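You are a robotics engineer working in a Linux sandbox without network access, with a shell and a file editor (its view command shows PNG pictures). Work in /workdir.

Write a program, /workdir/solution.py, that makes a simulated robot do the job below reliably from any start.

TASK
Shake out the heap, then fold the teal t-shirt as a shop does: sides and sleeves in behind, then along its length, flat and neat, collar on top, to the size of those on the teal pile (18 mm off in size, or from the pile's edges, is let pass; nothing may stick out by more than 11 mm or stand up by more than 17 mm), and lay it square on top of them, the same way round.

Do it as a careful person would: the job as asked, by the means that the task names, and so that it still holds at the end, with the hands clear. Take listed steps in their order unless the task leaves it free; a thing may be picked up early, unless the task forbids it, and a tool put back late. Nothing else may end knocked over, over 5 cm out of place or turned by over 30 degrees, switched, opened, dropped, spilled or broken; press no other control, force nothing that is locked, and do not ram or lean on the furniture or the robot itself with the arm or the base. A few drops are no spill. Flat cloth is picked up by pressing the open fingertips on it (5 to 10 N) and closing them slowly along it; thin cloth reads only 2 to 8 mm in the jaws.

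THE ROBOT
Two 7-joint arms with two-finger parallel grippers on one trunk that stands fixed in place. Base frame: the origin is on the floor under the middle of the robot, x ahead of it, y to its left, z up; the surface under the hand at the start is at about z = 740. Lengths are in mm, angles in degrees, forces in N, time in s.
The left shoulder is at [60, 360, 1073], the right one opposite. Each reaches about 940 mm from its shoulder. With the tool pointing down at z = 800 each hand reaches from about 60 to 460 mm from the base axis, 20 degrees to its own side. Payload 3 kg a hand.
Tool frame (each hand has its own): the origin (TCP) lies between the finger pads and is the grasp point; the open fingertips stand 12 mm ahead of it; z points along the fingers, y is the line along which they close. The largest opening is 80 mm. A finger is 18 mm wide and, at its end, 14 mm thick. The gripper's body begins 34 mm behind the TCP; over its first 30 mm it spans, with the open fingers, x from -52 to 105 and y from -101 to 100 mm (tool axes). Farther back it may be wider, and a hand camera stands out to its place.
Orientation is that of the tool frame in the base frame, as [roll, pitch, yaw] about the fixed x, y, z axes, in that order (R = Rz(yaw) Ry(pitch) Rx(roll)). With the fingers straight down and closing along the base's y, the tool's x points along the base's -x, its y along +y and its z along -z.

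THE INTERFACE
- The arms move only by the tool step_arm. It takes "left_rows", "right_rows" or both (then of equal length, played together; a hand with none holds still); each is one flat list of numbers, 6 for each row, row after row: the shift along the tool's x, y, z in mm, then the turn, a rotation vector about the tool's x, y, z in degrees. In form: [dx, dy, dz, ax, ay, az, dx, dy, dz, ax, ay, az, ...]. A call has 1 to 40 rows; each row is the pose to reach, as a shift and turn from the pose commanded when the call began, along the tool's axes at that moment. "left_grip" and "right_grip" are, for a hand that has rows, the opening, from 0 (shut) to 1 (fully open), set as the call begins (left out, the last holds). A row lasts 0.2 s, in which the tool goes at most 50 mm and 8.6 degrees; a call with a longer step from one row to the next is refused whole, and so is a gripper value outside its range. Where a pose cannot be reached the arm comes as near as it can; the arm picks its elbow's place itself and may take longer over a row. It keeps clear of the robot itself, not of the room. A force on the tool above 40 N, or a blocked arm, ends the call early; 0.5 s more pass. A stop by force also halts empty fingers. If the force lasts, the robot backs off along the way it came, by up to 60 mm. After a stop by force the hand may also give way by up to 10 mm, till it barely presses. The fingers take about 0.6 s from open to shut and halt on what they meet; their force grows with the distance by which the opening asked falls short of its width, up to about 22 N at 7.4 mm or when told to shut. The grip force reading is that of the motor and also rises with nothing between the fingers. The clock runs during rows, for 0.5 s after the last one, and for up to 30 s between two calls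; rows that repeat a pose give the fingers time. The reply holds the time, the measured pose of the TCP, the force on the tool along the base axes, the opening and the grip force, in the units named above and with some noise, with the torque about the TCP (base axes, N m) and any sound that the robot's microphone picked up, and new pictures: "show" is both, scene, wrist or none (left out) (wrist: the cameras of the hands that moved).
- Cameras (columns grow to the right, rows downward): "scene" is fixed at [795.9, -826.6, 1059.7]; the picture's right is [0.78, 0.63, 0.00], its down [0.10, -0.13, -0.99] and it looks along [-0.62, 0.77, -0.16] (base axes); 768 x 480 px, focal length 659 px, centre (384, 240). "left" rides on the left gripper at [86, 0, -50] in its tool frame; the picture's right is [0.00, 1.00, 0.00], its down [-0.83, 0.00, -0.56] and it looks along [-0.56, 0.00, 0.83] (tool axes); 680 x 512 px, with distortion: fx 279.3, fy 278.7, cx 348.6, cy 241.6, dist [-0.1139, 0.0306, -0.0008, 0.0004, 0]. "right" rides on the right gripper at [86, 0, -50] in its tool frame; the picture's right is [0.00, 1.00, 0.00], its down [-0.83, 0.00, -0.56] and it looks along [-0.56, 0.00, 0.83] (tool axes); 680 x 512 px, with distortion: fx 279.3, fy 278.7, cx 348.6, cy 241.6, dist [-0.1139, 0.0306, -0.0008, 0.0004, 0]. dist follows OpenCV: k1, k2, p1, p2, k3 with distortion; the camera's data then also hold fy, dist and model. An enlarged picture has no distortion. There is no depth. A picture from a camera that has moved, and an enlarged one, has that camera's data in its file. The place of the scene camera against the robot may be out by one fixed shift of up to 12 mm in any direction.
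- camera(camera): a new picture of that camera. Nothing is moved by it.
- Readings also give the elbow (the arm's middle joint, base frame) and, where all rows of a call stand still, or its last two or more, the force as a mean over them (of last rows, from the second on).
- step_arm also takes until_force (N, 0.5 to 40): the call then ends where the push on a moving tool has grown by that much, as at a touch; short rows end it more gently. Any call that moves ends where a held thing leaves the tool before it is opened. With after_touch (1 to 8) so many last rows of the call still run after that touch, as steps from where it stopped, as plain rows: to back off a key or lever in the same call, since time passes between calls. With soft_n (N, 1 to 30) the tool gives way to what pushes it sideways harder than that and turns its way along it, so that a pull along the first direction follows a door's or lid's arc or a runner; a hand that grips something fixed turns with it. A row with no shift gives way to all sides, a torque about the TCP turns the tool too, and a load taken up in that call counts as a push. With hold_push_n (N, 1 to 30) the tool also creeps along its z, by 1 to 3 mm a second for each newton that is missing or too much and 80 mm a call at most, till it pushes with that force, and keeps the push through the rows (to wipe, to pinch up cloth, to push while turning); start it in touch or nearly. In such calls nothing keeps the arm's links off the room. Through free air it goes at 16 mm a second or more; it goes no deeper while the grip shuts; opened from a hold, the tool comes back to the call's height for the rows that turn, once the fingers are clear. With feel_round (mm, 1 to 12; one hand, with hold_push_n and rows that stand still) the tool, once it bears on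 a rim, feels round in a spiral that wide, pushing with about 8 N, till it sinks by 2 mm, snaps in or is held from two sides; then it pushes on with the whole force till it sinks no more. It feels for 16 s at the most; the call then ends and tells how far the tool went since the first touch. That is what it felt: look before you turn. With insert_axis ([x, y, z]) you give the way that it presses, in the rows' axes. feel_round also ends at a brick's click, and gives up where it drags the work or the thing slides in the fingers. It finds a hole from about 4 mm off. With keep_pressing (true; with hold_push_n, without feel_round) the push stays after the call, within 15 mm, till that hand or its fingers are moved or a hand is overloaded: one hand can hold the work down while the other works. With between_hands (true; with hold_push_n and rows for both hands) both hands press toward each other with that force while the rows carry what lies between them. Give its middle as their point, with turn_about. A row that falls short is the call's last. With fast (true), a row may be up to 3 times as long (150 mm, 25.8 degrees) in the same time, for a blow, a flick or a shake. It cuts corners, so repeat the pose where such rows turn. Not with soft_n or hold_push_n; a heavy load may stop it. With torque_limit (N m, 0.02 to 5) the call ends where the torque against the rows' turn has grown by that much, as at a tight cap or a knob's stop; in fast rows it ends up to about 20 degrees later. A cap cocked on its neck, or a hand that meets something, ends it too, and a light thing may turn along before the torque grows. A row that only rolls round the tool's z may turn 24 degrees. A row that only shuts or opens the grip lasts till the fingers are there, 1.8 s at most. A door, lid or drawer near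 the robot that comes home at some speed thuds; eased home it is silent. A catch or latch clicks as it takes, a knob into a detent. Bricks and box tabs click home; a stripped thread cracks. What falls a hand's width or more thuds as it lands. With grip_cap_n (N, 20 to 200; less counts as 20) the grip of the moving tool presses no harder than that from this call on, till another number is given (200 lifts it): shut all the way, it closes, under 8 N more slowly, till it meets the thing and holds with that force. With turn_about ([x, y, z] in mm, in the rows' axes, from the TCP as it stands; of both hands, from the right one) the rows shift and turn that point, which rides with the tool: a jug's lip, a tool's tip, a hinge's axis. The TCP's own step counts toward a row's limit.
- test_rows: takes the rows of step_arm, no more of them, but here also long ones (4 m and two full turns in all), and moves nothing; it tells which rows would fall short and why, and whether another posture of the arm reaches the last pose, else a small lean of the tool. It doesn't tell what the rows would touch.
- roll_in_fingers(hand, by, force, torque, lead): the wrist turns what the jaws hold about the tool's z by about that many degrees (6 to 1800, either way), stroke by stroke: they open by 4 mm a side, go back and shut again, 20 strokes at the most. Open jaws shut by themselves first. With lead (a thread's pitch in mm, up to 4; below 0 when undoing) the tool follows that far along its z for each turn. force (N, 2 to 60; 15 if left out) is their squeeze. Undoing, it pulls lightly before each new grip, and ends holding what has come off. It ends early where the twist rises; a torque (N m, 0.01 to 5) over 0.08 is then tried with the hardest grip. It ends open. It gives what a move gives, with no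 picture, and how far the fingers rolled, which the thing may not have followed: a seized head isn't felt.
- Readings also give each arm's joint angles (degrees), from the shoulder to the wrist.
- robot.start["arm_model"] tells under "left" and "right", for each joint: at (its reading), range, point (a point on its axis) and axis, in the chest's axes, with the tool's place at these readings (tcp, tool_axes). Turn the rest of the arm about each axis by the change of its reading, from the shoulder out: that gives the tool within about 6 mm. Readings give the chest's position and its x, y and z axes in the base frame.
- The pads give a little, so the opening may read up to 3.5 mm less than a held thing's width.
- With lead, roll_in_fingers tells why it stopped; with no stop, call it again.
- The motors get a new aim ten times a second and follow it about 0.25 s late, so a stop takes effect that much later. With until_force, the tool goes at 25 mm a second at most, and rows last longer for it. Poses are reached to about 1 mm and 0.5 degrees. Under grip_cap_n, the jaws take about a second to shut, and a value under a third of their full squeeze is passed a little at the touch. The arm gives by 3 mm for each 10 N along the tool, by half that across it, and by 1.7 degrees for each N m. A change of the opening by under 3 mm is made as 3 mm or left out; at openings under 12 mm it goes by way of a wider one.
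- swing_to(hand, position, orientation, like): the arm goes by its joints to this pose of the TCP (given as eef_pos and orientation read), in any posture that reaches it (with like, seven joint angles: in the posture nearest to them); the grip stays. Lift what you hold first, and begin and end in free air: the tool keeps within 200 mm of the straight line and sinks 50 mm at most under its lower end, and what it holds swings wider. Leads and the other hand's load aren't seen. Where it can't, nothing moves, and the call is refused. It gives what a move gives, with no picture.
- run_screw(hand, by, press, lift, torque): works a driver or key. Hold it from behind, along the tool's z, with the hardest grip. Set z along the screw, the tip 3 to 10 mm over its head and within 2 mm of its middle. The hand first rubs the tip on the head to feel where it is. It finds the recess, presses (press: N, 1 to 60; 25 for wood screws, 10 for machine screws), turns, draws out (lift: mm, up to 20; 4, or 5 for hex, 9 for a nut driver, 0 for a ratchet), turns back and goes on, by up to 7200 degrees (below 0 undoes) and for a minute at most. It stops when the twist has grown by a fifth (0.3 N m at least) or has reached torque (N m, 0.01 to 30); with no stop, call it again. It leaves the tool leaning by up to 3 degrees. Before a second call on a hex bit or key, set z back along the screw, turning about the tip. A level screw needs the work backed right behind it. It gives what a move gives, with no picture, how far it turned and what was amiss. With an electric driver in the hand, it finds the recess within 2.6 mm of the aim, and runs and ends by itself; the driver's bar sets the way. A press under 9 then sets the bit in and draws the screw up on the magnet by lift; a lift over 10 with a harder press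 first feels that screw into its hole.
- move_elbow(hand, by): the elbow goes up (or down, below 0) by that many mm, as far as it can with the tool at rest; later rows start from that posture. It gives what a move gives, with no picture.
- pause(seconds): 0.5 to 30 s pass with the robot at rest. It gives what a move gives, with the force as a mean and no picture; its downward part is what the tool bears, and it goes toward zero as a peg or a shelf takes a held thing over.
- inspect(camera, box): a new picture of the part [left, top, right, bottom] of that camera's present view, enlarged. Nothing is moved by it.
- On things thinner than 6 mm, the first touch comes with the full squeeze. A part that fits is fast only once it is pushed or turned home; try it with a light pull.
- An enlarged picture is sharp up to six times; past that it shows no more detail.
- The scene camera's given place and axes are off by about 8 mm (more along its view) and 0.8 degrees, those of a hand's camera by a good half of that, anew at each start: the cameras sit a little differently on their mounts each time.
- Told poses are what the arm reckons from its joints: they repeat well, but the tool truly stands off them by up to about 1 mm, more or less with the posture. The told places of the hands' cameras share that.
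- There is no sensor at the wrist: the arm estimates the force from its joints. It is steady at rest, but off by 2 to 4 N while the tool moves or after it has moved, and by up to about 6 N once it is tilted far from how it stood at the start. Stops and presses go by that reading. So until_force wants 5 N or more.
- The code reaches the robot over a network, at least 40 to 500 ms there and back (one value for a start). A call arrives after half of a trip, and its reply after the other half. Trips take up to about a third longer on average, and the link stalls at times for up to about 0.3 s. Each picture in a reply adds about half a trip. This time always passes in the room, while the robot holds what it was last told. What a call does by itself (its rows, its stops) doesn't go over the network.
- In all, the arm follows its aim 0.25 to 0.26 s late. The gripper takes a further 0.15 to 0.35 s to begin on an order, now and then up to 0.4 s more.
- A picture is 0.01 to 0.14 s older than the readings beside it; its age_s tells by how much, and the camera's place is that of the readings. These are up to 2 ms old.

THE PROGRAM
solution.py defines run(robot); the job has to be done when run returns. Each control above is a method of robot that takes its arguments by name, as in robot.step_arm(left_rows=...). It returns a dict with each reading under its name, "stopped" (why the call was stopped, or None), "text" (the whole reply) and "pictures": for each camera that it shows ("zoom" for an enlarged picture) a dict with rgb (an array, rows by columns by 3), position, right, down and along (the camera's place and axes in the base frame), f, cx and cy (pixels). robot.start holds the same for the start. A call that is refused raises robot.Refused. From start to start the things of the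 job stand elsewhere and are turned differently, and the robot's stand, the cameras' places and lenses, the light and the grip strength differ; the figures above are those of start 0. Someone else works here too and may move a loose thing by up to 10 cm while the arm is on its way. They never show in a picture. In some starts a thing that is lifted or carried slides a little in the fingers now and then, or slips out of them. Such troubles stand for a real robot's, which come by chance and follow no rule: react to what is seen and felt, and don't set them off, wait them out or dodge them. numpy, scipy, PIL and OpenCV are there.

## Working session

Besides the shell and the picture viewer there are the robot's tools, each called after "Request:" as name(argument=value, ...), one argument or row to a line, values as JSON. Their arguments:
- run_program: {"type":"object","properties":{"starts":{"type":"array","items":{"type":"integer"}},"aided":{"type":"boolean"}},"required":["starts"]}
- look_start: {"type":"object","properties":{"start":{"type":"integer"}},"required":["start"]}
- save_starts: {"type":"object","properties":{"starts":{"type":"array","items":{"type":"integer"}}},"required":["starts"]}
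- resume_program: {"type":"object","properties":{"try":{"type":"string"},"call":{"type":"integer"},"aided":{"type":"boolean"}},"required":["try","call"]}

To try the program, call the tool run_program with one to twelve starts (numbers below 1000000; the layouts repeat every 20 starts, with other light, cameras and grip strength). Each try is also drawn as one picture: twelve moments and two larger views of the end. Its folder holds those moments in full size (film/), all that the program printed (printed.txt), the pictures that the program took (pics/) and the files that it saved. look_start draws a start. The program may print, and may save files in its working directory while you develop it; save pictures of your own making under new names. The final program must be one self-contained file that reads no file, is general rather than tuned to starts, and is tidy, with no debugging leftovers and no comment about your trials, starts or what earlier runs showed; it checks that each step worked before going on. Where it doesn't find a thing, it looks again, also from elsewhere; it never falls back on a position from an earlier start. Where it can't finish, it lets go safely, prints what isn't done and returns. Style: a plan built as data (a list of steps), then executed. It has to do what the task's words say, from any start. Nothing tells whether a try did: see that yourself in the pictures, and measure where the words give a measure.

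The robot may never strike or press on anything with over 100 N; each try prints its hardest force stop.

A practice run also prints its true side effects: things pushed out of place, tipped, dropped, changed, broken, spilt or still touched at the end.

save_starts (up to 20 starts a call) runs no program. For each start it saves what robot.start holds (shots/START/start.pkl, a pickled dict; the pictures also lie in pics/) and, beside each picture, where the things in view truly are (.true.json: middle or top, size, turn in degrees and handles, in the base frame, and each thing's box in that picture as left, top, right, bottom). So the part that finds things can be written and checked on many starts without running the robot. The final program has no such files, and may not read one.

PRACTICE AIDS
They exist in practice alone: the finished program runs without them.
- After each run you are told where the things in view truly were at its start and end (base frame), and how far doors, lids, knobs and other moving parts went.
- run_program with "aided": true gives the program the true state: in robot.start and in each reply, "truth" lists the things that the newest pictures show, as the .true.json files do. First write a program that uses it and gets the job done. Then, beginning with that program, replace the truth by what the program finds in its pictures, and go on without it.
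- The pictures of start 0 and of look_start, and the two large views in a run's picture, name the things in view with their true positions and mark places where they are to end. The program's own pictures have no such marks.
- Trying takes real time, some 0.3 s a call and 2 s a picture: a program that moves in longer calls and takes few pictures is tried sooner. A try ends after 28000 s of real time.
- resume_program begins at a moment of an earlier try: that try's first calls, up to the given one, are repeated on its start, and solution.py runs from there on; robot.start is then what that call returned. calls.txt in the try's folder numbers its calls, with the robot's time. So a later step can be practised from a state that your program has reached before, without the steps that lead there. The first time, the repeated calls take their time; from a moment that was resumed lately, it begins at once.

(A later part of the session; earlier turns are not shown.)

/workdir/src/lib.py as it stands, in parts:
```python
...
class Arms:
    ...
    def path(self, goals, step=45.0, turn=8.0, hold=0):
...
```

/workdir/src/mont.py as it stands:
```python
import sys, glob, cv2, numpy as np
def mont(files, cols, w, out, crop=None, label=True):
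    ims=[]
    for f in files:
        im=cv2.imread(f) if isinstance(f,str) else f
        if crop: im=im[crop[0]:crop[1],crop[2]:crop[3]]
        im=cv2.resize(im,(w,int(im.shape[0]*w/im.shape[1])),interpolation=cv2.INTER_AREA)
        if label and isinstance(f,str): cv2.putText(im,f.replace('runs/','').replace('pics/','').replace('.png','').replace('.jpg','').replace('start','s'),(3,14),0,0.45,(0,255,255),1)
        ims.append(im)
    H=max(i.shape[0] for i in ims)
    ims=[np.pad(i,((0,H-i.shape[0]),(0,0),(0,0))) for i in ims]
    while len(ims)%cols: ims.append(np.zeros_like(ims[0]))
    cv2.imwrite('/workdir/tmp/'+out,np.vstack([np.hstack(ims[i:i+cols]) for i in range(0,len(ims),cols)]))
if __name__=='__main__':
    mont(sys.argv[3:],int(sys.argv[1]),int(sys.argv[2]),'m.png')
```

View /workdir/tmp/m.png

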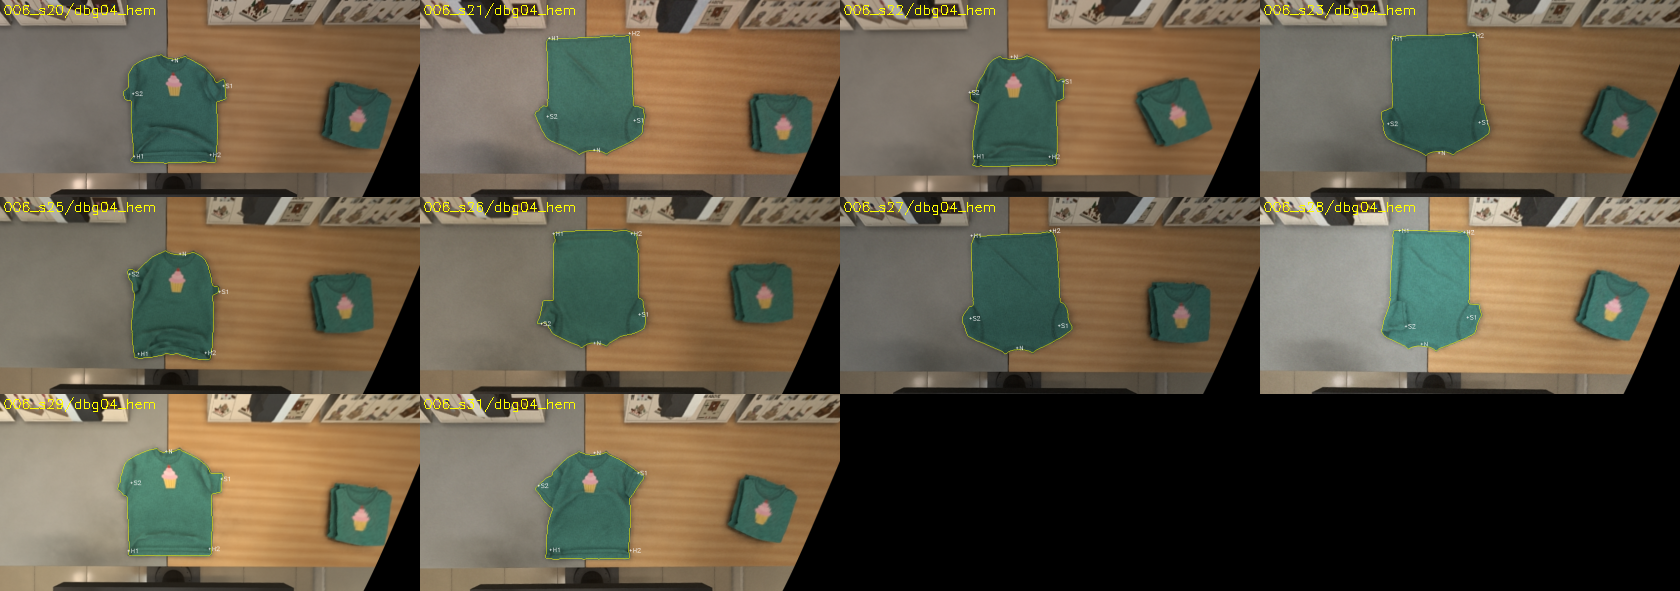

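```bash
cd /workdir; python3 -c "
import sys,glob; sys.path.insert(0,'src')
from mont import mont
mont(sorted(glob.glob('runs/006_start*/dbg02_diag.png'))+sorted(glob.glob('runs/006_start*/dbg03_sleeves.png')),6,300,'m.png',crop=(20,390,140,560))
mont(sorted(glob.glob('runs/006_start*/dbg00_tail.png'))+sorted(glob.glob('runs/006_start*/dbg01_tail.png')),6,300,'m2.png',crop=(80,390,100,620))
"; grep -v "^   T" runs/006_start21/log.txt | cut -c1-190 | head -90
```

```text
#2  t=3.7 wall=10 stop=None
   l p=[479.8, 300.1, 1300.4] err=0.5/0.3 F=[-0.6, 0.8, 1.0] w=80.0 q=[13, -10, -6, 93, 2, 113, 8]
   r p=[480.7, -295.1, 810.7] err=1.0/0.2 F=[-0.3, 0.4, 1.7] w=80.0 q=[-4, 13, 11, 151, -9, 17, 15]
#3 shut t=7.4 wall=53 stop=None
   r p=[480.2, -295.4, 810.8] err=0.6/0.1 F=[-0.2, 0.6, 1.4] w=8.5 q=[-4, 13, 11, 151, -9, 17, 15]
#4 drag t=13.3 wall=131 stop=None
   r p=[479.1, -279.8, 789.6] err=1.0/0.3 F=[1.1, 1.6, 2.0] w=8.5 q=[-7, 18, 14, 150, -17, 14, 23]
   l p=[480.4, 149.7, 1299.9] err=0.5/0.4 F=[0.4, 0.6, 1.3] w=80.0 q=[19, -2, 4, 85, 7, 113, 25]
#6 hover t=17.6 wall=193 stop=None
   l p=[562.9, -104.4, 764.3] err=0.8/0.2 F=[0.3, 0.0, 2.8] w=48.0 q=[38, 49, 6, 93, -7, 39, 48]
#7 touch t=19.1 wall=212 stop=None
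   l p=[562.7, -103.4, 757.3] err=1.0/0.3 F=[0.3, -0.6, 2.1] w=48.0 q=[38, 50, 6, 93, -7, 38, 48]
#8 shut t=21.9 wall=250 stop=None
   l p=[562.8, -104.8, 755.8] err=2.1/0.1 F=[0.4, -1.8, 6.0] w=5.1 q=[38, 50, 6, 92, -7, 38, 48]
#9 let go t=25.1 wall=290 stop=None
   r p=[480.2, -400.1, 1000.3] err=0.4/0.2 F=[0.7, -0.7, 0.5] w=80.0 q=[-20, -17, 15, 148, 6, 49, -10]
#10 drag t=33.3 wall=386 stop=None
   l p=[478.7, 379.4, 789.3] err=1.6/0.1 F=[-0.1, 0.1, 0.1] w=5.0 q=[7, 16, -7, 151, 10, 13, -10]
   r p=[479.9, -149.8, 1299.1] err=0.9/0.2 F=[0.1, -0.2, 0.7] w=80.0 q=[-12, -3, 33, 86, 8, 112, 24]
#12 hover t=37.5 wall=424 stop=None
   r p=[558.2, -72.2, 764.5] err=0.6/0.2 F=[-0.8, -0.9, 1.6] w=48.0 q=[6, 38, 22, 118, -29, 29, 50]
#13 touch t=39.0 wall=437 stop=None
   r p=[558.4, -72.2, 757.2] err=0.9/0.2 F=[-1.0, -1.3, 1.7] w=48.0 q=[6, 39, 22, 118, -30, 28, 51]
#14 shut t=41.2 wall=454 stop=None
   r p=[558.5, -71.8, 754.6] err=2.6/0.1 F=[-1.6, -1.8, 5.5] w=3.0 q=[7, 40, 22, 118, -30, 28, 51]
#15 lift t=45.0 wall=484 stop=None
   l p=[450.0, 219.4, 1139.5] err=0.8/0.2 F=[0.8, -0.6, 0.6] w=5.0 q=[22, -26, -2, 135, -1, 71, 11]
   r p=[449.9, -220.9, 1138.1] err=2.1/0.2 F=[-1.5, 0.3, 0.8] w=3.0 q=[-10, -29, 25, 135, 12, 72, 19]
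#16 taut t=48.8 wall=520 stop=stopped in row 14 (right hand): the force on the tool changed by as much as was asked; the commanded pose now lies on the row's line, as far along as the tool g
   l p=[450.5, 274.0, 1139.4] err=16.0/0.1 F=[1.0, -3.6, 0.4] w=5.1 q=[19, -29, -6, 137, -3, 72, 5]
   r p=[449.6, -274.2, 1140.0] err=15.8/0.1 F=[-0.5, 2.9, 0.2] w=3.1 q=[-12, -31, 20, 137, 11, 73, 13] stopped in row 14 (right hand): the force on the tool changed by as much as was asked; 
span 534.2
#17 shake t=51.8 wall=553 stop=None
   l p=[452.2, 266.5, 1138.0] err=3.0/0.4 F=[1.2, -2.6, -0.6] w=5.1 q=[18, -28, -4, 137, -2, 72, 5]
   r p=[451.1, -268.3, 1137.4] err=3.1/0.3 F=[0.4, 1.5, -0.6] w=3.1 q=[-11, -31, 21, 137, 11, 72, 14]
#18 lay t=57.2 wall=609 stop=None
   l p=[308.7, 267.3, 763.0] err=1.7/0.4 F=[0.7, -2.5, 2.0] w=5.1 q=[14, 14, 12, 175, 19, -9, -3]
   r p=[309.7, -265.6, 763.6] err=2.2/0.2 F=[1.4, 3.7, 0.5] w=3.1 q=[29, 16, -25, 167, -73, -7, 88]
#19 release t=62.4 wall=656 stop=None
   l p=[308.5, 266.9, 798.4] err=34.2/0.3 F=[0.9, 0.8, 0.0] w=47.7 q=[106, 10, -65, 172, 68, 10, -37]
   r p=[309.4, -266.4, 790.7] err=42.3/0.1 F=[-0.6, -0.5, 0.8] w=47.9 q=[-8, 5, 13, 174, -50, 2, 66]
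#20 look t=64.5 wall=662 stop=None
   r p=[309.2, -266.1, 791.9] err=621.5/19.9 F=[0.9, -1.0, 0.4] w=79.8 q=[-8, 5, 14, 174, -48, 2, 64]
   l p=[314.0, 278.7, 819.6] err=320.9/18.9 F=[0.8, -0.1, 1.2] w=79.6 q=[136, 16, -98, 174, 63, 18, -35]
#22 hover t=68.1 wall=669 stop=None
   l p=[334.6, 263.8, 763.6] err=0.8/0.3 F=[0.9, -0.5, 1.4] w=47.7 q=[100, 32, -56, 162, 92, 26, -22]
   r p=[565.9, -80.4, 763.7] err=1.1/0.2 F=[-0.6, 0.4, 2.3] w=47.9 q=[-8, 44, 35, 116, -45, 35, 12]
#23 touch t=69.6 wall=681 stop=None
   l p=[335.1, 263.7, 758.7] err=1.0/0.3 F=[0.6, -0.2, 2.5] w=47.7 q=[99, 34, -55, 161, 93, 27, -23]
   r p=[565.5, -79.5, 757.7] err=0.4/0.2 F=[-0.3, -0.2, 1.1] w=47.9 q=[-7, 44, 34, 116, -45, 34, 13]
#24 shut t=73.1 wall=718 stop=None
   l p=[335.2, 263.3, 757.5] err=1.3/0.3 F=[2.1, -0.1, 5.5] w=6.6 q=[98, 34, -54, 161, 94, 27, -24]
   r p=[565.7, -79.7, 754.6] err=3.1/0.1 F=[-1.6, 0.1, 5.1] w=2.5 q=[-7, 45, 34, 116, -46, 34, 13]
#25 lift t=76.7 wall=753 stop=None
   l p=[449.4, 209.6, 1220.2] err=0.7/0.1 F=[-0.4, -0.7, -0.2] w=6.1 q=[138, 41, -136, 121, 27, 91, -16]
   r p=[448.4, -210.6, 1218.4] err=2.3/0.1 F=[-1.2, -0.9, -0.3] w=2.5 q=[-30, -35, 38, 122, 21, 87, -11]
#26 taut t=79.5 wall=778 stop=stopped in row 10 (left hand): the force on the tool changed by as much as was asked; the commanded pose now lies on the row's line, as far along as the tool go
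   l p=[449.1, 245.2, 1220.1] err=34.8/0.1 F=[0.0, -2.9, 1.8] w=6.5 q=[137, 42, -138, 123, 26, 90, -21]
   r p=[448.6, -246.2, 1218.8] err=33.9/0.2 F=[0.4, 1.9, -0.1] w=2.5 q=[-30, -36, 34, 124, 19, 87, -14] stopped in row 10 (left hand): the force on the tool changed by as much as was asked; 
span 477.4
#27 shake t=82.4 wall=814 stop=None
   l p=[452.2, 239.9, 1217.8] err=3.3/0.1 F=[0.9, -1.6, 0.7] w=6.1 q=[136, 42, -137, 123, 27, 90, -20]
   r p=[450.6, -239.3, 1218.6] err=1.6/0.3 F=[1.1, 2.7, -1.4] w=2.5 q=[-30, -35, 35, 124, 20, 87, -13]
#28 lay t=87.9 wall=849 stop=None
   l p=[310.2, 238.9, 763.4] err=1.4/0.5 F=[1.5, -2.0, 2.6] w=6.1 q=[69, 18, -23, 163, 87, 7, -52]
   r p=[310.0, -238.9, 763.0] err=1.0/0.1 F=[-0.4, 2.5, 0.7] w=2.5 q=[-6, 17, 13, 163, -85, 4, 79]
#29 release t=91.8 wall=875 stop=None
   l p=[310.1, 239.3, 798.0] err=34.8/0.1 F=[1.0, 0.1, 0.8] w=47.5 q=[132, 49, -77, 167, 92, 47, -43]
   r p=[310.4, -239.9, 790.1] err=42.5/0.1 F=[0.5, -0.1, -0.1] w=48.4 q=[-20, 8, 29, 171, -56, 4, 53]
#30 look t=93.5 wall=882 stop=None
   r p=[310.5, -239.7, 790.3] err=611.7/20.7 F=[0.7, -0.1, 0.0] w=80.0 q=[-20, 8, 29, 171, -56, 4, 54]
   l p=[315.2, 251.9, 819.4] err=333.5/17.1 F=[0.1, -0.6, 1.2] w=79.5 q=[135, 48, -85, 169, 86, 48, -43]
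#32 hover t=97.0 wall=886 stop=None
   l p=[553.1, 229.3, 764.3] err=1.3/0.3 F=[0.6, 0.0, 1.5] w=47.5 q=[82, 61, -62, 126, 79, 52, -73]
   r p=[604.3, -91.5, 765.2] err=1.6/0.3 F=[0.2, 0.7, 1.3] w=48.0 q=[-13, 49, 40, 109, -49, 40, -12]
#33 touch t=98.5 wall=891 stop=None
   l p=[553.0, 230.4, 757.2] err=0.9/0.3 F=[-0.1, -0.3, 0.8] w=47.5 q=[82, 61, -61, 126, 79, 51, -73]
   r p=[603.9, -91.5, 757.5] err=1.2/0.2 F=[0.5, 0.4, 2.2] w=48.0 q=[-12, 50, 39, 109, -50, 40, -11]
#34 shut t=101.0 wall=903 stop=None
   l p=[553.5, 230.5, 755.2] err=2.1/0.2 F=[-1.6, -0.2, 5.2] w=2.5 q=[81, 61, -61, 126, 79, 51, -73]
   r p=[604.2, -91.6, 755.1] err=2.4/0.2 F=[-0.6, -0.6, 6.2] w=2.9 q=[-12, 50, 39, 109, -50, 39, -11]
#35 lift t=105.0 wall=926 stop=None
   l p=[448.9, 121.6, 1299.4] err=2.0/0.4 F=[0.5, -0.4, 0.1] w=2.5 q=[126, 42, -126, 100, 34, 106, -48]
   r p=[448.5, -119.6, 1299.0] err=1.8/0.1 F=[0.2, 0.8, -1.1] w=2.9 q=[-35, -29, 48, 102, 22, 98, -47]
#36 taut t=109.0 wall=940 stop=stopped in row 15 (left hand): the force on the tool changed by as much as was asked; the commanded pose now lies on the row's line, as far along as the tool g
   l p=[450.4, 180.2, 1299.4] err=9.8/0.4 F=[0.5, -2.7, -0.4] w=2.5 q=[126, 43, -132, 105, 32, 105, -55]
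   r p=[450.4, -180.7, 1300.5] err=9.3/0.2 F=[0.0, 3.3, 0.8] w=2.9 q=[-35, -32, 41, 106, 21, 98, -55] stopped in row 15 (left hand): the force on the tool changed by as much as was asked; th
span 346.9
#37 shake t=112.1 wall=954 stop=None
   l p=[449.2, 175.0, 1299.0] err=2.0/0.2 F=[0.6, -1.6, -0.5] w=2.4 q=[126, 44, -132, 105, 32, 105, -54]
```

View /workdir/tmp/m.png

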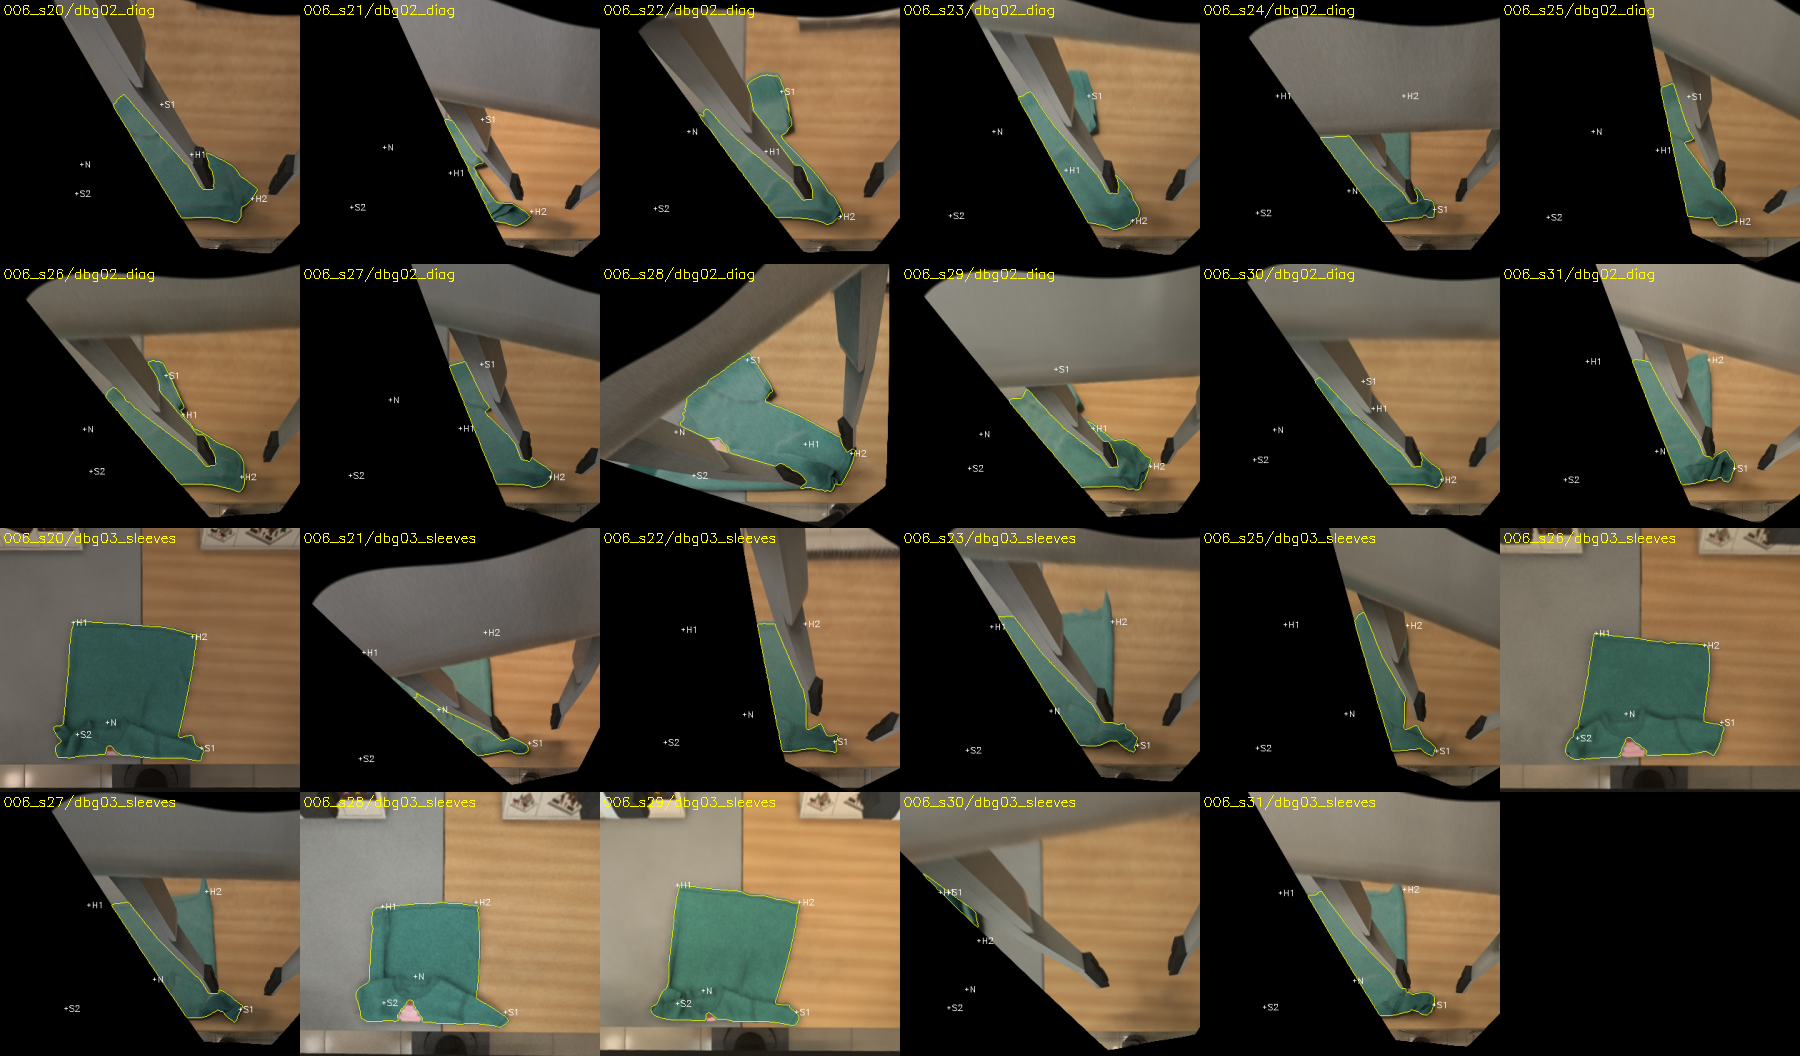

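View /workdir/tmp/m2.png

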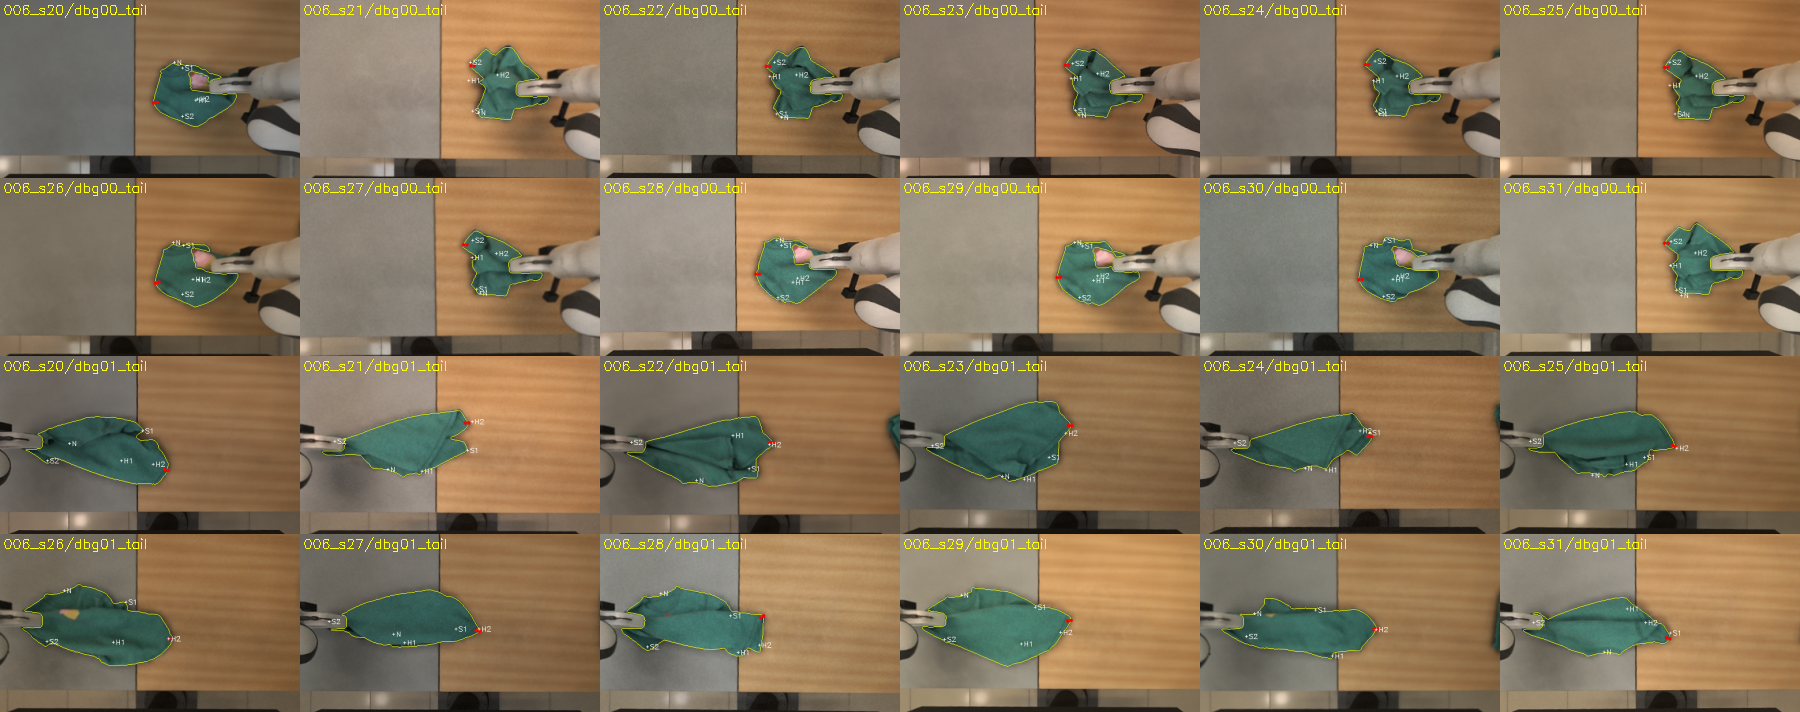

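```bash
cd /workdir; python3 src/mont.py 3 620 runs/007_start0/pics/005_right.png runs/007_start0/pics/005_left.png runs/007_start0/pics/014_right.png runs/007_start0/pics/011_right.png runs/007_start0/pics/010_zoom.png runs/007_start0/pics/004_right.png
```

```text
(no output)
```

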